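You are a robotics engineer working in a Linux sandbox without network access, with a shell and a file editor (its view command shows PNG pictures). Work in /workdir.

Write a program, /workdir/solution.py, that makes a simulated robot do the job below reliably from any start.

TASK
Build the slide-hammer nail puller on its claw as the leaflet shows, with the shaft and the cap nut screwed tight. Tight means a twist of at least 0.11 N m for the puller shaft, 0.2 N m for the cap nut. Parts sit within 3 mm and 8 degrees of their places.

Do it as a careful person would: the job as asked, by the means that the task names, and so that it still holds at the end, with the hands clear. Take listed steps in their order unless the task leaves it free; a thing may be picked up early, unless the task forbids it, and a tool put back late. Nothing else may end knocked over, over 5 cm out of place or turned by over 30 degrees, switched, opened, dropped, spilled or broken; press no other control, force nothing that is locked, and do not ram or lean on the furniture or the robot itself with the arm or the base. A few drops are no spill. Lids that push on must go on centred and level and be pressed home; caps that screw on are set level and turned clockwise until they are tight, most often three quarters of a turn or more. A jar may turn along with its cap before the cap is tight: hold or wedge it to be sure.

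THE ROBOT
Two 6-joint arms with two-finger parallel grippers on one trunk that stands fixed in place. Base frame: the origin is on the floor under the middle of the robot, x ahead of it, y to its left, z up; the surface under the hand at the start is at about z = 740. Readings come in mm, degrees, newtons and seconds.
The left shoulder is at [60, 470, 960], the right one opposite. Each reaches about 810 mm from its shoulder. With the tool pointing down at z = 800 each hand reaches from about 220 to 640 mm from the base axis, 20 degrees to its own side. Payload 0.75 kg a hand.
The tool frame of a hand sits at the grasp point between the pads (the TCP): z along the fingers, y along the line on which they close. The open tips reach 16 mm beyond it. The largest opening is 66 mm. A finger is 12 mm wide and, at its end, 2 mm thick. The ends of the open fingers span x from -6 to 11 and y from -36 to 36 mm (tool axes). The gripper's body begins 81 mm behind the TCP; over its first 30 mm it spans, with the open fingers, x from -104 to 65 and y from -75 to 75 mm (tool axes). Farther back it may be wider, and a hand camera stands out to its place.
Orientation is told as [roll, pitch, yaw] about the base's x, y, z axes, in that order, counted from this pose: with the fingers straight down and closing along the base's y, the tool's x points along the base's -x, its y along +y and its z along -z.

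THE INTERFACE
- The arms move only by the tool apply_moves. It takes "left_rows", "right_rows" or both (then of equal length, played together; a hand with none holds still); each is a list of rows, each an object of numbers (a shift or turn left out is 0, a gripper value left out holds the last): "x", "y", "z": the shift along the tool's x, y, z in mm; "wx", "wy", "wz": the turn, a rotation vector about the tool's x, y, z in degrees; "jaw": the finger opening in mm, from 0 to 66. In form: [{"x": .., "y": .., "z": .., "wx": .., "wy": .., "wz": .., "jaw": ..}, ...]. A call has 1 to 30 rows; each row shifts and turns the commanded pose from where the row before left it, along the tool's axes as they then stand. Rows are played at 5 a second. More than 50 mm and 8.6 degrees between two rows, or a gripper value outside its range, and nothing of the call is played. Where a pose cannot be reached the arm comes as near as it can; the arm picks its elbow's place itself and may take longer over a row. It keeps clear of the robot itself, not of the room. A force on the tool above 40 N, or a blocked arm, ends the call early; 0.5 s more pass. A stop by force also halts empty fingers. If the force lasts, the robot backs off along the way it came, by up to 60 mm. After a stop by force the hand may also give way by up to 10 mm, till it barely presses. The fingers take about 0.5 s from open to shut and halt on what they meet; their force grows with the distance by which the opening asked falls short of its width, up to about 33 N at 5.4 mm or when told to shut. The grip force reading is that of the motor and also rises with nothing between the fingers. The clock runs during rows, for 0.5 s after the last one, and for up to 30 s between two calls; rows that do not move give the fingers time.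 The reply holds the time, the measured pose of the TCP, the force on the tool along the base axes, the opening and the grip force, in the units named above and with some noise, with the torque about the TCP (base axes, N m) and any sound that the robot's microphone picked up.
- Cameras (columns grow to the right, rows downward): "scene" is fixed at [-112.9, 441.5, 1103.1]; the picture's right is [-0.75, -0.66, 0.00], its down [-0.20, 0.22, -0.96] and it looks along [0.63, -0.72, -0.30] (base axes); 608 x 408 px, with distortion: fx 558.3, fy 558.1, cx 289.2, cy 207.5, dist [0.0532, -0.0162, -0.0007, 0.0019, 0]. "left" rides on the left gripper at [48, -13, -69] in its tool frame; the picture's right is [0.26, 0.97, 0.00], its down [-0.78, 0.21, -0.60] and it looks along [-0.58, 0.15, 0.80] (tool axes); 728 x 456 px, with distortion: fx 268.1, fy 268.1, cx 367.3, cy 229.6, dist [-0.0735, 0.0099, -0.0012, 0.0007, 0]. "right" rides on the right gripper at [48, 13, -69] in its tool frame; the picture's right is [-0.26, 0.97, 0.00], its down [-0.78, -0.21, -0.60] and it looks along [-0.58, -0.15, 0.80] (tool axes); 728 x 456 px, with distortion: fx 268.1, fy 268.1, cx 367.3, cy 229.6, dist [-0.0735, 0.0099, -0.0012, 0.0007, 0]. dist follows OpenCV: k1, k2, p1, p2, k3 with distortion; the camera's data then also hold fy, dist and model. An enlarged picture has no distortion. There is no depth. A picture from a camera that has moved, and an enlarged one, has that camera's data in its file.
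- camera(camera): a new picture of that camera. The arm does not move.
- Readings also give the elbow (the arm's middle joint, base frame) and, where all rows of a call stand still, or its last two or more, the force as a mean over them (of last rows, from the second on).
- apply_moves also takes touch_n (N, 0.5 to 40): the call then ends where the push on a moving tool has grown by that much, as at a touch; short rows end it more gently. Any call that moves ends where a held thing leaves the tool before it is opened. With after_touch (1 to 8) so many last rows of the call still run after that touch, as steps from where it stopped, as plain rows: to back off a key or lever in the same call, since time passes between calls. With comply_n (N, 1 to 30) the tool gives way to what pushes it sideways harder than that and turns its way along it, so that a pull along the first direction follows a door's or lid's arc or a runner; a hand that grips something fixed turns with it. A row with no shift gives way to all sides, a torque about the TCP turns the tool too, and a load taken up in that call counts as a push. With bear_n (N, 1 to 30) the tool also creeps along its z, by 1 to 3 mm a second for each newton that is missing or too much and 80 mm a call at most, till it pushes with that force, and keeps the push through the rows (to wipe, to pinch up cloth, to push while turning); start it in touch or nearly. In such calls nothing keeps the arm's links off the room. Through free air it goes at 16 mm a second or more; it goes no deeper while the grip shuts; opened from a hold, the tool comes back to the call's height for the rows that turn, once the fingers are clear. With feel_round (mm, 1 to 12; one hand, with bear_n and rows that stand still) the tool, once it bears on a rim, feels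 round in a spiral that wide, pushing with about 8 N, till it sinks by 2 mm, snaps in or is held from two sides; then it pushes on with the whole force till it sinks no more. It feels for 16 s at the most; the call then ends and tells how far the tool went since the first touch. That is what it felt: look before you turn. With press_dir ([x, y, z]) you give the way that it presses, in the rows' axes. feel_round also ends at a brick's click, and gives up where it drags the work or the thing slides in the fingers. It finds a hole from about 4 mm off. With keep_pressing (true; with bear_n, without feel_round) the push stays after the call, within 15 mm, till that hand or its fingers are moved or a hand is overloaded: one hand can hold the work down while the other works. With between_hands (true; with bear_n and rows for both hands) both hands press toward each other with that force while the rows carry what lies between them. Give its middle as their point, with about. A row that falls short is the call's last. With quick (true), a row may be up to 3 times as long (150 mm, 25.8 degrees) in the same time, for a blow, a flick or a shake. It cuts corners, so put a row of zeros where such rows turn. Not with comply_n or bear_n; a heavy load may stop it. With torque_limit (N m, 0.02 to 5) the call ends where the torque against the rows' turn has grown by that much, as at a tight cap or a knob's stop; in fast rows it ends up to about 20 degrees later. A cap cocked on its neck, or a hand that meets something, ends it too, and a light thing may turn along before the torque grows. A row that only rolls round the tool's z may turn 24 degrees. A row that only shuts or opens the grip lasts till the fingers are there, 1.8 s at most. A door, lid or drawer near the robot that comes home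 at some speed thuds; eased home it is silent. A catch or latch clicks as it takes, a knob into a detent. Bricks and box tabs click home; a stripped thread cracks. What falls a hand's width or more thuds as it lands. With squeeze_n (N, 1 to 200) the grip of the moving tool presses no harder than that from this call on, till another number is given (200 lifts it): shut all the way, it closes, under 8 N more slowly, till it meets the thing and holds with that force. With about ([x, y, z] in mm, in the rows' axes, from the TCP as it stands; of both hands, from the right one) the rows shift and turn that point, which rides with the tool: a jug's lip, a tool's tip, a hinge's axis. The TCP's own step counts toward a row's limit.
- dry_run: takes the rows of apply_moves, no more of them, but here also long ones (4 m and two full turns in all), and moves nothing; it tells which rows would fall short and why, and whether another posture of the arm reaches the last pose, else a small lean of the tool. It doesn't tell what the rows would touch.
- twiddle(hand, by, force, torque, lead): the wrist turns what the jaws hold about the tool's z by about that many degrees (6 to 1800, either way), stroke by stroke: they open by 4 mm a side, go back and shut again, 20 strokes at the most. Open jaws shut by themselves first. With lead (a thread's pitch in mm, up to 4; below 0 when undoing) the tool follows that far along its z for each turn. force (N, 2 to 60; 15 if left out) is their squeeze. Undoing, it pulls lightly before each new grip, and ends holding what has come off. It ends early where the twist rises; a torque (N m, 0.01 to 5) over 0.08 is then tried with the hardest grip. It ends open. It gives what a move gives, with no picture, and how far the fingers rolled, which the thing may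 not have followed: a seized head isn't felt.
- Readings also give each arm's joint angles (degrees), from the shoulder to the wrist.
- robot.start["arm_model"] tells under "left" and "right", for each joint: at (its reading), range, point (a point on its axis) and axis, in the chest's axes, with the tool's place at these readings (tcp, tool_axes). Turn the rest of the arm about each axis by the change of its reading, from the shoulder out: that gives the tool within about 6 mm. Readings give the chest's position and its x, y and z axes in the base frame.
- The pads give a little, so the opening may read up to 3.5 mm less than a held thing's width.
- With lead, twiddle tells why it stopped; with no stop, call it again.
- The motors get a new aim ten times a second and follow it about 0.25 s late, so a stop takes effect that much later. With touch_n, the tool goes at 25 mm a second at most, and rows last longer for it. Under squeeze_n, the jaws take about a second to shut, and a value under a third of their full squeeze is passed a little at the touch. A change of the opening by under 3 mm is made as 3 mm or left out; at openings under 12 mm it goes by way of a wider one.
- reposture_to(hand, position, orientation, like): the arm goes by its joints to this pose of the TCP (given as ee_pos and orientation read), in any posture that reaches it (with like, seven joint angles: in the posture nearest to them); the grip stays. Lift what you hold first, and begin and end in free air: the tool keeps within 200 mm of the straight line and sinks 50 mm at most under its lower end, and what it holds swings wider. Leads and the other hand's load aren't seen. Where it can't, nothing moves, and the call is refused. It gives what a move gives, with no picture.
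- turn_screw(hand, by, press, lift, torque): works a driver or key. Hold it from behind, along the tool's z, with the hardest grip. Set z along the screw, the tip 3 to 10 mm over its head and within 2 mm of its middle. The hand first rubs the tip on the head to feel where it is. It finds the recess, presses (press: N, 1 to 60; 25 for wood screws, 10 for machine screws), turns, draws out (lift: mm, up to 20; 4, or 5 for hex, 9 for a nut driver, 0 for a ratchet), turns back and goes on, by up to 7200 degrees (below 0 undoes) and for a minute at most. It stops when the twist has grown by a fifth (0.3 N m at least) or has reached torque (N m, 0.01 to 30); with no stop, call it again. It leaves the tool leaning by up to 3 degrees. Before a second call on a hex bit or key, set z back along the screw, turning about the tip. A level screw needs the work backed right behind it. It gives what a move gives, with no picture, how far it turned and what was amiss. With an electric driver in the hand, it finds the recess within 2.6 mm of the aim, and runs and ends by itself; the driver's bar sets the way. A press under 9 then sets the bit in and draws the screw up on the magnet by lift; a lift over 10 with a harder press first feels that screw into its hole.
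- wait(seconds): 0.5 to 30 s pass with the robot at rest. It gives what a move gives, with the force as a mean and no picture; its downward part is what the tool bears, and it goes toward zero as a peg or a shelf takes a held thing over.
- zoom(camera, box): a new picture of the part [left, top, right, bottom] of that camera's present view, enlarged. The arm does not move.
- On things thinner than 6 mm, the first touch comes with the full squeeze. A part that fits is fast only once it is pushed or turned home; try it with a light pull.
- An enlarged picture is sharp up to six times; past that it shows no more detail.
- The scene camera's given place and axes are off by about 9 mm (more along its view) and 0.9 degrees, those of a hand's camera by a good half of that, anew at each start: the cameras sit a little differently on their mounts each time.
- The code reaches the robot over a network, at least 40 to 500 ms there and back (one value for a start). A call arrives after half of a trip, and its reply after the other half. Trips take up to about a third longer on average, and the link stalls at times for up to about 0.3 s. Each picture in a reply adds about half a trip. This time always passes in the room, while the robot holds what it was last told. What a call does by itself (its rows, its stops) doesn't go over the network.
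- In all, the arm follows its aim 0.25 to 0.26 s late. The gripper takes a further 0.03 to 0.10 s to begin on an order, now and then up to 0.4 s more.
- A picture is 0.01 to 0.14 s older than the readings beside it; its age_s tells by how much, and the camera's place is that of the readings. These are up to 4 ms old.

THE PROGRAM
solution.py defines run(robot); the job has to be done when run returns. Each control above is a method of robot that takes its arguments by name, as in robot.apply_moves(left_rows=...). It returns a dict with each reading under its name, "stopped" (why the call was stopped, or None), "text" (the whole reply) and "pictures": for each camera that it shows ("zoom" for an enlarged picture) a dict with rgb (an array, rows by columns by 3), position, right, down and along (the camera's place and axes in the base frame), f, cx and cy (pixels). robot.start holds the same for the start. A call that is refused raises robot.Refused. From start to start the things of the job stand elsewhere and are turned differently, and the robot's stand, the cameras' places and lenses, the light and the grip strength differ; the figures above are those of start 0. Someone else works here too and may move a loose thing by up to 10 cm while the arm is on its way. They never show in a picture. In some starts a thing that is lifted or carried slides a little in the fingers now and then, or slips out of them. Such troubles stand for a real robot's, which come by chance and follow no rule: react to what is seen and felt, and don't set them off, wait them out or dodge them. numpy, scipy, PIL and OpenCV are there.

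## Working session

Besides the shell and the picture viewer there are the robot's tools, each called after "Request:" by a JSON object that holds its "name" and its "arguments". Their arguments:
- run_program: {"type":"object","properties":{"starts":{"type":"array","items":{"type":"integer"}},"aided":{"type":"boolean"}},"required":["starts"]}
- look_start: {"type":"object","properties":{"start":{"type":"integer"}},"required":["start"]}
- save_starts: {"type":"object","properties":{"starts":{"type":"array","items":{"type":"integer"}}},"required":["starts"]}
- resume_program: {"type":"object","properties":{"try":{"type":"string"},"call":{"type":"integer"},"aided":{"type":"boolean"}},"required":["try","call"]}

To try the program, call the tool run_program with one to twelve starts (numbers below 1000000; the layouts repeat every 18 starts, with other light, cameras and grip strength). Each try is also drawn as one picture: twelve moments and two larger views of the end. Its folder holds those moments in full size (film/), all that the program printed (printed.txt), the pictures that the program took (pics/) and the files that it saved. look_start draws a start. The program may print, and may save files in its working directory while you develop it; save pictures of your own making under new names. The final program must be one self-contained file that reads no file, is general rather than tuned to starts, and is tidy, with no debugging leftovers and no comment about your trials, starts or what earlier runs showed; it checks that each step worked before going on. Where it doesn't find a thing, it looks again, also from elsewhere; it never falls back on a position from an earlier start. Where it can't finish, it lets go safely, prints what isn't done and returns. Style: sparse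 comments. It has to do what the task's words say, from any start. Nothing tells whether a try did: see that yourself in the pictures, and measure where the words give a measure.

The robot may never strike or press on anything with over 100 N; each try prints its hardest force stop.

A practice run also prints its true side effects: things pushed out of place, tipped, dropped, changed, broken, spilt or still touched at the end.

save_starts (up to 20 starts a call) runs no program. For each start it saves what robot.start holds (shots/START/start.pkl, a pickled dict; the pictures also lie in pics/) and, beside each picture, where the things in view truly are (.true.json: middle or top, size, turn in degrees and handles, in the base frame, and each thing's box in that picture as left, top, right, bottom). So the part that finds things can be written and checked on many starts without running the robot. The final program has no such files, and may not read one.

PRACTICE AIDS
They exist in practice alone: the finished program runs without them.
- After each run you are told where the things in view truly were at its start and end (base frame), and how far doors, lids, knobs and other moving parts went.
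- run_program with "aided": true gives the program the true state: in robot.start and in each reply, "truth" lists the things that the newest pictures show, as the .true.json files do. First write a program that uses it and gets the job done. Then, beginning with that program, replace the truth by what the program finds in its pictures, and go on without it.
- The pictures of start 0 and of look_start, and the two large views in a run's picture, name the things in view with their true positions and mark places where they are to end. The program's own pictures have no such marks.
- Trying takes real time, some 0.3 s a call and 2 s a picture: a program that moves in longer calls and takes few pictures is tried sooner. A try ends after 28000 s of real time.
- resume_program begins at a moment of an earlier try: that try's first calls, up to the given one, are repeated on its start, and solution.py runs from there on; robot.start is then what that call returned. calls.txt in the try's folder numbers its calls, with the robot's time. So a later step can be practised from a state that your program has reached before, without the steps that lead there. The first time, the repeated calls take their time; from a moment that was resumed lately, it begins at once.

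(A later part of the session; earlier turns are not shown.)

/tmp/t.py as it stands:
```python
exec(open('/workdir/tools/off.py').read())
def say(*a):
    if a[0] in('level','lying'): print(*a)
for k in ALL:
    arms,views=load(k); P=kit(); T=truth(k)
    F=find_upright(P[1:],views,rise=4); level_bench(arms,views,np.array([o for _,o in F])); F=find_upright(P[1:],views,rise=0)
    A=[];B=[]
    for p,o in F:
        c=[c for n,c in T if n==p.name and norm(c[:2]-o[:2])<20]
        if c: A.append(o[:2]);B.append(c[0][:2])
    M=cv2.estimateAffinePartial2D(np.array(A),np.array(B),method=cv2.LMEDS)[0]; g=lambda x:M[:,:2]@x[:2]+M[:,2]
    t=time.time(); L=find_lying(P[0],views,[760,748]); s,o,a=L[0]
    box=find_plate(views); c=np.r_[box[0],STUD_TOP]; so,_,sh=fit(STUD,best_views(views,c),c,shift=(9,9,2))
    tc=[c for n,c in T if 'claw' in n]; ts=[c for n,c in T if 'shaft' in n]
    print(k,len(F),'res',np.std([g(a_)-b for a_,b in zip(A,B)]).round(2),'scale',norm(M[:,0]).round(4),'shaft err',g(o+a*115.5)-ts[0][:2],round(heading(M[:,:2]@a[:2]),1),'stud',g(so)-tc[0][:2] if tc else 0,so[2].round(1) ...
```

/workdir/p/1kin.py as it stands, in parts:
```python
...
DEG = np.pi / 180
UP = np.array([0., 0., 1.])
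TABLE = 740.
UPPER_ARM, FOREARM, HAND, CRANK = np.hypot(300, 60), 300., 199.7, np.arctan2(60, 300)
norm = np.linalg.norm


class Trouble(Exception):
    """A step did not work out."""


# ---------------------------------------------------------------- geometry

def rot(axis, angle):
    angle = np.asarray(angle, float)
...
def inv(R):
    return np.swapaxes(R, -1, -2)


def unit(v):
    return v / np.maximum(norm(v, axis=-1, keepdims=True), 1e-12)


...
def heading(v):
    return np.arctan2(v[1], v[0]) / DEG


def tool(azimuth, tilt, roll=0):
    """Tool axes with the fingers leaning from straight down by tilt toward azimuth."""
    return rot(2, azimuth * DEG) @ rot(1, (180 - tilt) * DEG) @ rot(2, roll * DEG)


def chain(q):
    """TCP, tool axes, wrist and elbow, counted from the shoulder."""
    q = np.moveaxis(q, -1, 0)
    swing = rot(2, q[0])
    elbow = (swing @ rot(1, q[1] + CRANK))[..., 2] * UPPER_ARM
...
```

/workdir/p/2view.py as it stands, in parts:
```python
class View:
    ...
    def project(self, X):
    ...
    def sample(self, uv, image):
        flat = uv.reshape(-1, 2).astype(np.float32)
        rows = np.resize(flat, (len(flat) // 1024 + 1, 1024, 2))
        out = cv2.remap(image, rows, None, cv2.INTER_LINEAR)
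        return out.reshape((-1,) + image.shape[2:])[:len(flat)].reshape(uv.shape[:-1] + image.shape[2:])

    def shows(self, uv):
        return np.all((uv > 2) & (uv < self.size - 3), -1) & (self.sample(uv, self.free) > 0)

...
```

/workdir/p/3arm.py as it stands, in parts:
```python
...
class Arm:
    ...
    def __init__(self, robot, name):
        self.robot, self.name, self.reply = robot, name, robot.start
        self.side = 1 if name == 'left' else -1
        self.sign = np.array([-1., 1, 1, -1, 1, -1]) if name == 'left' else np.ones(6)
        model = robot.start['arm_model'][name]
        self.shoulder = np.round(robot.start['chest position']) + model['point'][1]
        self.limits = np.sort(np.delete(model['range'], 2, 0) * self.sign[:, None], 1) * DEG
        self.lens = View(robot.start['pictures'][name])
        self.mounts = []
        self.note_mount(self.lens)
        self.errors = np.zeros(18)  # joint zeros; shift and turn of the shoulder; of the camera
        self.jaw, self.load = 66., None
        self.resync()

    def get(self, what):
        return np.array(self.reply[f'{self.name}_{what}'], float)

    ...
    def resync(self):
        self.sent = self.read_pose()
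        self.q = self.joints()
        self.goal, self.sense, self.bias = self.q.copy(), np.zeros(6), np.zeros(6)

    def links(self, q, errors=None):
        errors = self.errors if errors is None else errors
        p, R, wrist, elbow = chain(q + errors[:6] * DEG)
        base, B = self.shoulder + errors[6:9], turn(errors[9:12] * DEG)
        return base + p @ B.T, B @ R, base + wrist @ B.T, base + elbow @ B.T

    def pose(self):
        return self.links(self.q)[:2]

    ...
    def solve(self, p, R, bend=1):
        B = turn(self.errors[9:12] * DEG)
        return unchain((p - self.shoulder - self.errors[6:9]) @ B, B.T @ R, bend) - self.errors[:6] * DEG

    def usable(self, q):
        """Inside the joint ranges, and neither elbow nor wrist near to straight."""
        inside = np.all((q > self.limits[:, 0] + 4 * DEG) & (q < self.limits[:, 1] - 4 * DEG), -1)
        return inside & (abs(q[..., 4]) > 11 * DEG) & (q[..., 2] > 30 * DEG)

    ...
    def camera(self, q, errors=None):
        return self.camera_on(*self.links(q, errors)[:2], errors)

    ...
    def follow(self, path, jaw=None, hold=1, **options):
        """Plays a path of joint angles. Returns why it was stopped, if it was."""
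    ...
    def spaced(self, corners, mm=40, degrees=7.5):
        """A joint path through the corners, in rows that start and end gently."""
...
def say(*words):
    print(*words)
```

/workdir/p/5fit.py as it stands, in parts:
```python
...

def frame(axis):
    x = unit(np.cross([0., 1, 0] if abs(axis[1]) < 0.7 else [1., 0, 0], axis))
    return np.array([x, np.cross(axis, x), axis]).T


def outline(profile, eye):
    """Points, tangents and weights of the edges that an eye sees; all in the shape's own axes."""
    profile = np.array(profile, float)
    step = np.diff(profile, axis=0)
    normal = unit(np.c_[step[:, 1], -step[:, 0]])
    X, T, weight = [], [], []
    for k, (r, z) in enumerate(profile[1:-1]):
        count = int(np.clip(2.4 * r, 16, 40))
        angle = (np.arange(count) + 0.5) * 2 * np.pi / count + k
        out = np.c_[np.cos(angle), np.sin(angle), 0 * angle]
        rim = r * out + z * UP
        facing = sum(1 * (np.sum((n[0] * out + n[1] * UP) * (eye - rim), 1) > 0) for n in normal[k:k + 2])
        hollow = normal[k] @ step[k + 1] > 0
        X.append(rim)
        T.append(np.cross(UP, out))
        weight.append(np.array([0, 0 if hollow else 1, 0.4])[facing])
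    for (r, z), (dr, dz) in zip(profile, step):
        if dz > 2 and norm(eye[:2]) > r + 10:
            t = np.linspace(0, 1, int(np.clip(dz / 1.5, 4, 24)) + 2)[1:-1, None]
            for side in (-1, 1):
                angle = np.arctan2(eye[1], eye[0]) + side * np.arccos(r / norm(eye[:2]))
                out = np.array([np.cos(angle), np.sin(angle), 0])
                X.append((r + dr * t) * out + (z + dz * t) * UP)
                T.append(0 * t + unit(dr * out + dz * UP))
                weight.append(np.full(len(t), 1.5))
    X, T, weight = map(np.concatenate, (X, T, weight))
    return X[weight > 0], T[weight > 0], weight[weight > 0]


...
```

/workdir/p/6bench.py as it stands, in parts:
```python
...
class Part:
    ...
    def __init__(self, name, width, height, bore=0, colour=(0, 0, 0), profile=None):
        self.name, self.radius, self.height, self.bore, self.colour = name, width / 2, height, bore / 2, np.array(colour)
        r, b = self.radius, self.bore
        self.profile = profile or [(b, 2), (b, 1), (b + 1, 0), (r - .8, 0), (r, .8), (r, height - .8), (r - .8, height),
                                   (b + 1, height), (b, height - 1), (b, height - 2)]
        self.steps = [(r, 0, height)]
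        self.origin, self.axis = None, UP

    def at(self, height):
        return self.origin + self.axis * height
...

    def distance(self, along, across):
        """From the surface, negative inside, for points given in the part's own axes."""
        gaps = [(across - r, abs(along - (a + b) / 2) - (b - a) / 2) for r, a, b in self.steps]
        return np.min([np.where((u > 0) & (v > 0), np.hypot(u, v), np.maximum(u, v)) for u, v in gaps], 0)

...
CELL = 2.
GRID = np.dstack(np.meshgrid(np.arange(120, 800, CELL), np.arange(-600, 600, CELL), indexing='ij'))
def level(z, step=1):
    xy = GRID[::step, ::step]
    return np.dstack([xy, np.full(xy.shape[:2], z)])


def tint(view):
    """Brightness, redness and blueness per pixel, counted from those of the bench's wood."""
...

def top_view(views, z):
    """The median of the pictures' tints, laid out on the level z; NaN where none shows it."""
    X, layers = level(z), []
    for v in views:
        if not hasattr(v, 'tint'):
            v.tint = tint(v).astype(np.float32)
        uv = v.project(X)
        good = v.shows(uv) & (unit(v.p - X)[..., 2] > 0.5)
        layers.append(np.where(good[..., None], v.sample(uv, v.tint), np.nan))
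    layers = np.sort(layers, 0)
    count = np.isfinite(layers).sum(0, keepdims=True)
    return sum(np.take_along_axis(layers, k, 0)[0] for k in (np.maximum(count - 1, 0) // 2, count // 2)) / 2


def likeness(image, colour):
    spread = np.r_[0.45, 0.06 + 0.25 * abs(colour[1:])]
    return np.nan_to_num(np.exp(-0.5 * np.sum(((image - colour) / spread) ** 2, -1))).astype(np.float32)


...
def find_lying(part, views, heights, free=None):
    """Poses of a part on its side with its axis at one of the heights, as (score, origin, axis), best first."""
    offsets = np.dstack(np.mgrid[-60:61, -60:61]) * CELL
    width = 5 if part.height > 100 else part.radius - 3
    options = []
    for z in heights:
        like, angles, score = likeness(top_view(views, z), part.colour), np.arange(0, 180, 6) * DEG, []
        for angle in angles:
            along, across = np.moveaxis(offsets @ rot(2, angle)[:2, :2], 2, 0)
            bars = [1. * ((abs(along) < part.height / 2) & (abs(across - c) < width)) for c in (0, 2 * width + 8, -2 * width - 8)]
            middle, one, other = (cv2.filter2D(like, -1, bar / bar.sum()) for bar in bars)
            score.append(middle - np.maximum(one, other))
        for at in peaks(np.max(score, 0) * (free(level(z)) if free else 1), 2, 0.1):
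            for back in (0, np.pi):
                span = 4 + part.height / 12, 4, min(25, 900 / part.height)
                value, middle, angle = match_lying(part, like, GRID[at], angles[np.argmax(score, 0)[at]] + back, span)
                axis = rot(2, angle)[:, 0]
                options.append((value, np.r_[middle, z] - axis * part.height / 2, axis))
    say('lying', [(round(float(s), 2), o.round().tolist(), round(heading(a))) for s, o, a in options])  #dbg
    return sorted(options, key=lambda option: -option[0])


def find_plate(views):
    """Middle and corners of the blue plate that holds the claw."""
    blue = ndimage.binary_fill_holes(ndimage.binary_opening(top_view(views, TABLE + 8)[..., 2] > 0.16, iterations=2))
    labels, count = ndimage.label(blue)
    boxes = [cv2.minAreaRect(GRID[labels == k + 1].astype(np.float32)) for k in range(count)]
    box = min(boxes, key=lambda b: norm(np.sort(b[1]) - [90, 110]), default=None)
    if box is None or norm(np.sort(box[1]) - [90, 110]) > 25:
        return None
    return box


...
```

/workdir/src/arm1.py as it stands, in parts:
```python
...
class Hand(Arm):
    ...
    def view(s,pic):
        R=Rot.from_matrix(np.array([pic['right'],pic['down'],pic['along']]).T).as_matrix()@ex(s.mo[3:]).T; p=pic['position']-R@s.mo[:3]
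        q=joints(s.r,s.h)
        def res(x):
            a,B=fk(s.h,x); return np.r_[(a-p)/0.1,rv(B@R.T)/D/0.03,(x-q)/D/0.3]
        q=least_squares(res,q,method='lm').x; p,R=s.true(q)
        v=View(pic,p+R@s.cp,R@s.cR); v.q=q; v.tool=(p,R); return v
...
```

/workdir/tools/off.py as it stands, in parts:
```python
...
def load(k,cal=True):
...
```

```bash
cd /workdir; python - <<'E'
s=open('p/6bench.py').read()
a=s.index('def top_view'); b=s.index('def likeness')
s=s[:a]+'''def laid_out(views, z):
    """The pictures' tints, laid out on the level z; NaN where a picture does not show it."""
    X, layers = level(z), []
    for v in views:
        if not hasattr(v, 'tint'):
            v.tint = tint(v).astype(np.float32)
        uv = v.project(X)
        good = v.shows(uv) & (unit(v.p - X)[..., 2] > 0.5)
        layers.append(np.where(good[..., None], v.sample(uv, v.tint), np.nan))
    return np.array(layers)


def top_view(views, z):
    layers = np.sort(laid_out(views, z), 0)
    count = np.isfinite(layers).sum(0, keepdims=True)
    return sum(np.take_along_axis(layers, k, 0)[0] for k in (np.maximum(count - 1, 0) // 2, count // 2)) / 2


'''+s[b:]
s=s.replace('''        like, angles, score = likeness(top_view(views, z), part.colour), np.arange(0, 180, 6) * DEG, []
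''','''        layers, angles, score = laid_out(views, z), np.arange(0, 180, 6) * DEG, []
        like = likeness(layers, part.colour).sum(0) / np.maximum(np.isfinite(layers[..., 0]).sum(0), min(3, len(views)))
''')
open('p/6bench.py','w').write(s)
E
sed -i 's/for k in ALL:/for k in [0,3,7,15,16]:/; s/in(.level.,.lying.)/=="lying"/; s/\[760,748\]/[766,760,754,748]/' /tmp/t.py; python /tmp/t.py 2>&1 | sed 's/\.0//g' | cut -c1-640
```

```text
lying [(0.41, [288, -277, 766], 90), (0.51, [289, -45, 766], -91), (0.21, [708, 218, 766], 89), (0.21, [712, 414, 766], -91), (0.4, [289, -273, 760], 90), (0.51, [290, -44, 760], -90), (0.24, [714, 222, 760], 90), (0.25, [716, 391, 760], -91), (0.38, [289, -276, 754], 90), (0.47, [291, -46, 754], -91), (0.28, [721, 216, 754], 91), (0.24, [719, 464, 754], -89), (0.36, [292, -276, 748], 90), (0.45, [292, -48, 748], -91), (0.34, [727, 219, 748], 91), (0.3, [728, 472, 748], -92)]
0 10 res 0.35 scale 1009 shaft err [-0.9   2.35] -90.3 stud [  0.58 -18.97] 781.9 0.59 8.7
lying [(0.36, [288, -223, 766], 90), (0.46, [287, 8, 766], -90), (0.19, [704, 295, 766], 92), (0.2, [701, 504, 766], -89), (0.36, [289, -222, 760], 90), (0.46, [288, 9, 760], -90), (0.23, [710, 274, 760], 92), (0.21, [705, 510, 760], -88), (0.28, [717, 281, 754], 92), (0.21, [709, 517, 754], -87), (0.33, [290, -222, 754], 90), (0.41, [289, 9, 754], -90), (0.33, [722, 290, 748], 92), (0.29, [719, 538, 748], -91), (0.31, [292, -206, 748], 90), (0.38, [291, -3, 748], -90)]
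3 10 res 0.3 scale 0.9999 shaft err [0.1 3. ] -90.2 stud [  0.59 -19.25] 782.9 0.54 8.5
lying [(0.38, [280, -226, 766], 89), (0.48, [283, 5, 766], -91), (0.16, [704, 280, 766], 90), (0.17, [704, 490, 766], -90), (0.37, [281, -228, 760], 89), (0.47, [284, 4, 760], -91), (0.21, [709, 262, 760], 90), (0.21, [710, 496, 760], -90), (0.36, [281, -215, 754], 89), (0.45, [285, 3, 754], -91), (0.25, [716, 267, 754], 91), (0.22, [714, 500, 754], -89), (0.34, [283, -207, 748], 89), (0.42, [286, -5, 748], -91), (0.31, [721, 273, 748], 91), (0.27, [723, 444, 748], -92)]
7 10 res 0.24 scale 1008 shaft err [-0.96  2.8 ] -90.1 stud [  0.1  -18.67] 783.3 0.59 8.6
lying [(0.4, [384, -122, 766], 90), (0.5, [384, 108, 766], -90), (0.32, [791, 318, 766], 90), (0.31, [791, 497, 766], -89), (0.4, [387, -120, 760], 90), (0.51, [386, 108, 760], -90), (0.32, [793, 315, 760], 90), (0.3, [793, 552, 760], -90), (0.3, [389, -117, 754], 90), (0.37, [389, 110, 754], -90), (0.11, [176, -179, 754], 81), (0.1, [199, -23, 754], -97), (0.22, [392, -113, 748], 89), (0.25, [393, 111, 748], -90), (0.11, [793, 452, 748], 90), (0.1, [795, 678, 748], -90)]
15 10 res 0.29 scale 1013 shaft err [0.38 2.57] -90.1 stud [  0.43 -18.89] 782 0.5 7.9
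lying [(0.39, [341, -174, 766], 90), (0.53, [342, 56, 766], -90), (0.26, [760, 268, 766], 92), (0.21, [758, 488, 766], -91), (0.39, [344, -174, 760], 90), (0.52, [344, 58, 760], -90), (0.26, [767, 266, 760], 92), (0.21, [765, 493, 760], -91), (0.36, [346, -171, 754], 90), (0.46, [346, 62, 754], -90), (0.3, [772, 323, 754], 92), (0.26, [770, 482, 754], -91), (0.33, [348, -168, 748], 90), (0.41, [349, 62, 748], -90), (0.33, [778, 268, 748], 91), (0.3, [778, 482, 748], -91)]
16 10 res 0.35 scale 0.9989 shaft err [-26  0.83] -90.3 stud [  0.41 -192] 782.7 0.56 8.2
```

```bash
cd /workdir; cat > p/7room.py <<'E'


# ---------------------------------------------------------------- keeping clear

def hand_points(jaw):
    """Points on the hand, in its tool axes."""
    fingers = [(16, -1.3, 8.7, 2), (2, -6, 13, 9), (-12, -11, 21, 17), (-28, -18, 30, 26), (-45, -25, 38, 36), (-60, -25, 38, 36)]
    points = [(x, side * (jaw / 2 + y), z) for z, a, b, thick in fingers for side in (-1, 1)
              for x in np.linspace(a, b, 2 + int(b - a) // 25) for y in np.linspace(0, thick, 2 + thick // 25)]
    for box in [(np.linspace(-43, 43, 7), np.linspace(-75, 75, 11), [-74]), ([-43, 43], np.linspace(-75, 75, 6), [-110]),
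                (np.linspace(-98, -56, 4), [-25, 0, 25], [-95]), ([-104], [-25, 0, 25], [-115, -140, -165]),
                ([48], [-25, 0, 25], [-69]), ([70], [-30, -10, 10, 30], [-85, -110])]:
        points += itertools.product(*box)
    return np.array(points, float)


def arm_balls(arm, q):
    """Middles and radii of balls that cover the arm behind the hand."""
    p, R, wrist, elbow = arm.links(q)
    balls = [wrist + R[..., 2] * d for d in (70, 35)] + [wrist + (elbow - wrist) * t for t in np.linspace(0, 1, 8)]
    return np.stack(balls, -2), np.r_[45, 45, np.full(8, 42)]


class Room:
    """What the arms have to keep clear of: a height map, the turned things and each other."""

    def __init__(self, arms, heights, things):
        self.arms, self.heights, self.things = arms, heights, things
        solid = TABLE + 3 * CELL * np.arange(70) < heights[..., None]
        self.field = ndimage.distance_transform_edt(~solid, 3 * CELL).astype(np.float32) - 1.5 * CELL

    def gap(self, X, spare=None):
        """Distances from the things; those in spare count as so much farther away."""
        cells = (X - np.r_[GRID[0, 0], TABLE]) / (3 * CELL)
        gap = ndimage.map_coordinates(self.field, np.moveaxis(cells, -1, 0), order=1, mode='nearest')
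        for thing in self.things:
            if thing.origin is not None:
                near = norm(X - thing.middle(), axis=-1) < thing.height / 2 + 100
                gap[near] = np.minimum(gap[near], thing.gap(X[near]) + (spare or {}).get(thing, 0))
        return gap

    def clearance(self, arm, q, jaw, spare=None, close=False):
        """The least gap at each pose. Close to the work, the fingertips may come right down to the bench."""
        points = hand_points(jaw)
        if arm.load and not close:
            points = np.r_[points, arm.load.shell()]
        p, R = arm.links(q)[:2]
        balls, radii = arm_balls(arm, q)
        X = np.concatenate([p[..., None, :] + points @ inv(R), balls], -2)
        radii = np.r_[np.zeros(len(points)), radii]
        floor = X[..., 2] - TABLE
        if close:
            floor = np.where(floor > 0.3 + 0.1 * np.r_[16 - points[:, 2], radii[len(points):] * 11], np.inf, 0)
        gap = np.minimum(self.gap(X, spare), floor)
        other = self.arms[arm is self.arms[0]]
        p, R = other.pose()
        balls, sizes = arm_balls(other, other.q)
        for ball, size in zip(np.r_[p - np.outer([10, 45, 105], R[:, 2]), balls], np.r_[45, 72, 115, sizes]):
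            if norm(X[..., ::8, :] - ball, axis=-1).min() < size + 150:
                gap = np.minimum(gap, norm(X - ball, axis=-1) - size - 15)
        return (gap - radii).min(-1)

    def route(self, arm, goal, jaw):
        """Corners of a joint path to the goal: the shortest that keeps well clear of all."""
        def lifted(q):
            p, R = arm.links(q)[:2]
            back = unit((arm.shoulder - p) * [1, 1, 0])
            ends = [arm.solve(p + up * UP + d * back, R, np.sign(q[4])) for up in (50, 140, 290) for d in (0, 110)]
            return [[]] + [[end] for end in ends if arm.usable(end) and abs(end - q).max() < 2]

        def unbend(corners):
            """The wrist passes through straight by its pitch alone."""
            out = corners[:1]
            for a, b in zip(corners, corners[1:]):
                if a[4] * b[4] < 0:
                    middle = a + (b - a) * a[4] / (a[4] - b[4])
                    out += [middle + np.eye(6)[4] * np.sign(end[4]) * min(abs(end[4]), 9 * DEG) for end in (a, b)]
                out.append(b)
            return out

        start = arm.goal
        high = [[]] + [[np.r_[swing, HOME[1:]]] for swing in (start[0], goal[0], (start[0] + goal[0]) / 2)]
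        high.append(high[1] + high[2])
        options = [unbend([start] + a + m + b + [goal]) for a in lifted(start) for m in high for b in lifted(goal)]
        options.sort(key=lambda corners: norm(np.diff(corners, axis=0) * [3, 3, 2, .6, 1, .4], axis=1).sum())
        ends = np.minimum(self.clearance(arm, np.array([start, goal]), jaw), 30)
        best = -np.inf, None
        for corners in options:
            q = arm.spaced(corners[1:], 20, 5)
            along = np.cumsum(norm(np.diff(arm.links(np.r_[[start], q])[0], axis=0), axis=1))
            need = np.minimum(np.minimum(ends[0] + 0.2 * along, ends[1] + 0.2 * (along[-1] - along)) - 4, 26)
            slack = np.min((self.clearance(arm, q, jaw) - need) / np.maximum(need, 6))
            best = max(best, (slack, corners[1:]), key=lambda option: option[0])
            if slack >= 0:
                break
        if best[0] < -0.5:
            raise Trouble(f'no clear way for the {arm.name} arm')
        return best[1]

    def travel(self, arm, goal, jaw=None):
        for _ in range(4):
            if abs(arm.q - goal).max() < 3 * DEG and jaw in (None, arm.jaw):
                return
            stopped = arm.follow(arm.spaced(self.route(arm, goal, jaw or arm.jaw)), jaw)
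            if not stopped and abs(arm.q - goal).max() < 12 * DEG:
                return
            arm.resync()
        raise Trouble(f'the {arm.name} arm does not get to its place')

    def look(self, arm, point, cost, elevation, distances=(240, 290, 340), jaw=None):
        """Turns the arm's camera on the point, along the azimuth of least cost that it can take."""
        az, el, far = np.array(list(itertools.product(range(0, 360, 10), elevation + np.array([0, 9, 18]), distances))).T
        ray = (rot(2, az * DEG) @ rot(1, el * DEG))[..., 0]
        R = tool(az + 10 * arm.side, 72 - el)
        q = arm.solve(point - far[:, None] * ray - R @ arm.mount[:3], R)
        costs = np.where(arm.usable(q), cost(az) + 0.7 * el + far / 15 + 4 * norm(q - arm.q, axis=1), np.inf)
        for i in np.argsort(costs)[:min(150, np.isfinite(costs).sum())]:
            sight = point - np.arange(40, far[i], 8)[:, None] * ray[i]
            if self.clearance(arm, q[i], jaw or arm.jaw) > 25 and self.gap(sight).min() > 9:
                self.travel(arm, q[i], jaw)
                return az[i]
        raise Trouble(f'the {arm.name} camera gets no clear view')


class Way:
    """A straight way, along an axis through base, for a spot that rides with the tool.

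    The hand swings round the axis as it goes, which keeps its soft joints from sticking.
    """

    def __init__(self, arm, spot, hold, base, axis, marks, swings):
        self.arm, self.spot, self.hold, self.base, self.axis = arm, spot, hold, base, axis
        self.marks, self.swings = marks, np.array(swings, float)
        self.azimuth, self.bend, self.score, self.height, self.offset = 0., 1, -np.inf, marks[-1], np.zeros(3)

    def joints(self, height, azimuth=None):
        azimuth = self.azimuth + np.interp(height, self.marks, self.swings) if azimuth is None else azimuth
        R = frame(self.axis) @ rot(2, azimuth * DEG) @ self.hold
        return self.arm.solve(self.base + self.offset + np.multiply.outer(height, self.axis) - R @ self.spot, R, self.bend)

    def plan(self, room, azimuths, jaw, spare):
        """Takes the azimuth, swing and wrist bend with the most room and the easiest posture."""
        heights = np.unique(np.r_[self.marks, np.arange(self.marks[0], self.marks[-1], 25)])
        best = self.azimuth, self.swings, self.bend
        for swings, self.bend in itertools.product((self.swings, -self.swings), (1, -1)):
            q = self.joints(heights, azimuths[:, None] + np.interp(heights, self.marks, swings))
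            good = self.arm.usable(q).all(1) & (abs(np.diff(q, axis=1)).max((1, 2)) < 1)
            if good.any():
                gap, q = room.clearance(self.arm, q[good], jaw, spare, close=True).min(1), abs(q[good]) / DEG
                ease = np.minimum(q[..., 4].min(1), 30) / 4 + np.minimum(q[..., 2].min(1), 55) / 5 - q[..., 3].max(1) / 30
                score = np.where(gap > 7, np.minimum(gap, 18) + ease, -np.inf)
                if score.max() > self.score:
                    self.score, best = score.max(), (azimuths[good][score.argmax()], swings, self.bend)
        self.azimuth, self.swings, self.bend = best
        return self

    def reached(self):
        p, R = self.arm.pose()
        return p + R @ self.spot - self.base

    def go(self, height, step=4., steer=0.6, level=0., give=np.inf):
        """Moves in steps, steering out part of the miss sideways and lengthways. False if held up by more than give."""
        for h in np.linspace(self.height, height, int(abs(height - self.height) / step + 0.75) + 1)[1:]:
            path = self.joints(np.linspace(self.height, h, 2 + int(abs(h - self.height) / 10 + 0.7))[1:])
            if not np.isfinite(path).all():
                raise Trouble(f'the {self.arm.name} arm is out of reach')
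            stopped = self.arm.follow(path, hold=0)
            lag = self.reached() @ self.axis - h
            say('  way', round(h, 1), self.reached() - h * self.axis, self.offset, self.arm.get('wrist_force'), self.arm.get('opening'))  #dbg
            self.height = h + lag if stopped else h
            if stopped or lag > give:
                return False
            self.offset = self.offset - steer * (self.reached() - (h + lag) * self.axis) - level * lag * self.axis
        return True

    def begin(self, room, jaw=None):
        self.height = self.marks[-1]
        room.travel(self.arm, self.joints(self.height), jaw)

    def stroke(self, room, height, jaw, spare, through=None):
        """The longest run of azimuths, clockwise, that the hand can orbit at this height."""
        azimuths = (heading(self.base - self.arm.shoulder) if through is None else through) + np.arange(130, -131, -5.)
        q = self.joints(np.full(len(azimuths), height), azimuths)
        good = self.arm.usable(q) & (abs(q[:, 4]) > 14 * DEG)
        good[1:] &= abs(np.diff(q, axis=0)).max(1) < 0.5
        if good.any():
            good[good] = room.clearance(self.arm, q[good], jaw, spare, close=True) > 9
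        runs = ndimage.label(good)[0]
        run = runs[26] if through is not None else np.bincount(runs, good).argmax()
        azimuths = azimuths[good & (runs == run)]
        return azimuths[abs(azimuths - np.median(azimuths)) <= 70] if len(azimuths) else azimuths
E
python - <<'E'
s=open('/workdir/p/1kin.py').read()
s=s.replace('''class Trouble(Exception):
    """A step did not work out."""
''','''class Trouble(Exception):
    """A step did not work out."""


class Dropped(Trouble):
    """The held part left the fingers."""
''')
s=s.replace("norm = np.linalg.norm","HOME = np.array([0, -26, 112, 0, 95, 0]) * DEG\nnorm = np.linalg.norm")
s=s.replace('''    return rot(2, azimuth * DEG) @ rot(1, (180 - tilt) * DEG) @ rot(2, roll * DEG)
''','''    return rot(2, azimuth * DEG) @ rot(1, (180 - tilt) * DEG) @ rot(2, roll * DEG)


def frame(axis):
    x = unit(np.cross([0., 1, 0] if abs(axis[2]) > 0.7 else UP, axis))
    return np.array([x, np.cross(axis, x), axis]).T
''')
open('/workdir/p/1kin.py','w').write(s)
s=open('/workdir/p/5fit.py').read()
a=s.index('def frame'); b=s.index('def outline'); s=s[:a]+s[b:]
open('/workdir/p/5fit.py','w').write(s)
s=open('/workdir/p/3arm.py').read()
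s=s.replace('''                self.resync()
                return self.reply['stopped']
''','''                self.resync()
                self.check_load()
                return self.reply['stopped']
''').replace('''  #dbg
        return None
''','''  #dbg
        self.check_load()
        return None

    def check_load(self):
        if self.load and self.jaw == 0 and (self.get('opening') < 5 or 'left the tool' in str(self.reply['stopped'])):
            raise Dropped(f'the {self.load.name} slipped out of the fingers')

    def hides(self, view, X):
        """Which of the points the fingers hide from a camera."""
        p, R = self.pose()
        eye, X, hidden = (view.p - p) @ R, (X - p) @ R, False
        for y in np.outer([1, -1], self.get('opening') / 2 + np.array([0.5, 4])).ravel():
            t = (y - eye[1]) / (X[:, 1] - eye[1] + 1e-9)
            x, _, z = (eye + t[:, None] * (X - eye)).T
            hidden |= (t > 0) & (t < 1.03) & (z < 17.5) & (z > -70) & (x > -3 - 0.38 * (16 - z)) & (x < 10.5 + 0.48 * (16 - z))
        return hidden
''')
open('/workdir/p/3arm.py','w').write(s)
s=open('/workdir/p/6bench.py').read()
s=s.replace('''    def distance(self''','''    def shell(self):
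        """Points on the held part, in the tool's axes."""
        around = rot(2, np.arange(8) * np.pi / 4)[..., 0]
        points = [r * around + z * UP for r, a, b in self.steps for z in np.linspace(a, b, 2 + int(b - a) // 40)]
        return self.spot + np.concatenate(points) @ self.hold

    def distance(self''').replace('''        self.origin, self.axis = None, UP
''','''        self.origin, self.axis = None, UP
        self.spot = self.hold = None  # while held: its origin in the tool's axes, and those axes in its own
''')
open('/workdir/p/6bench.py','w').write(s)
E
```

```text
(no output)
```

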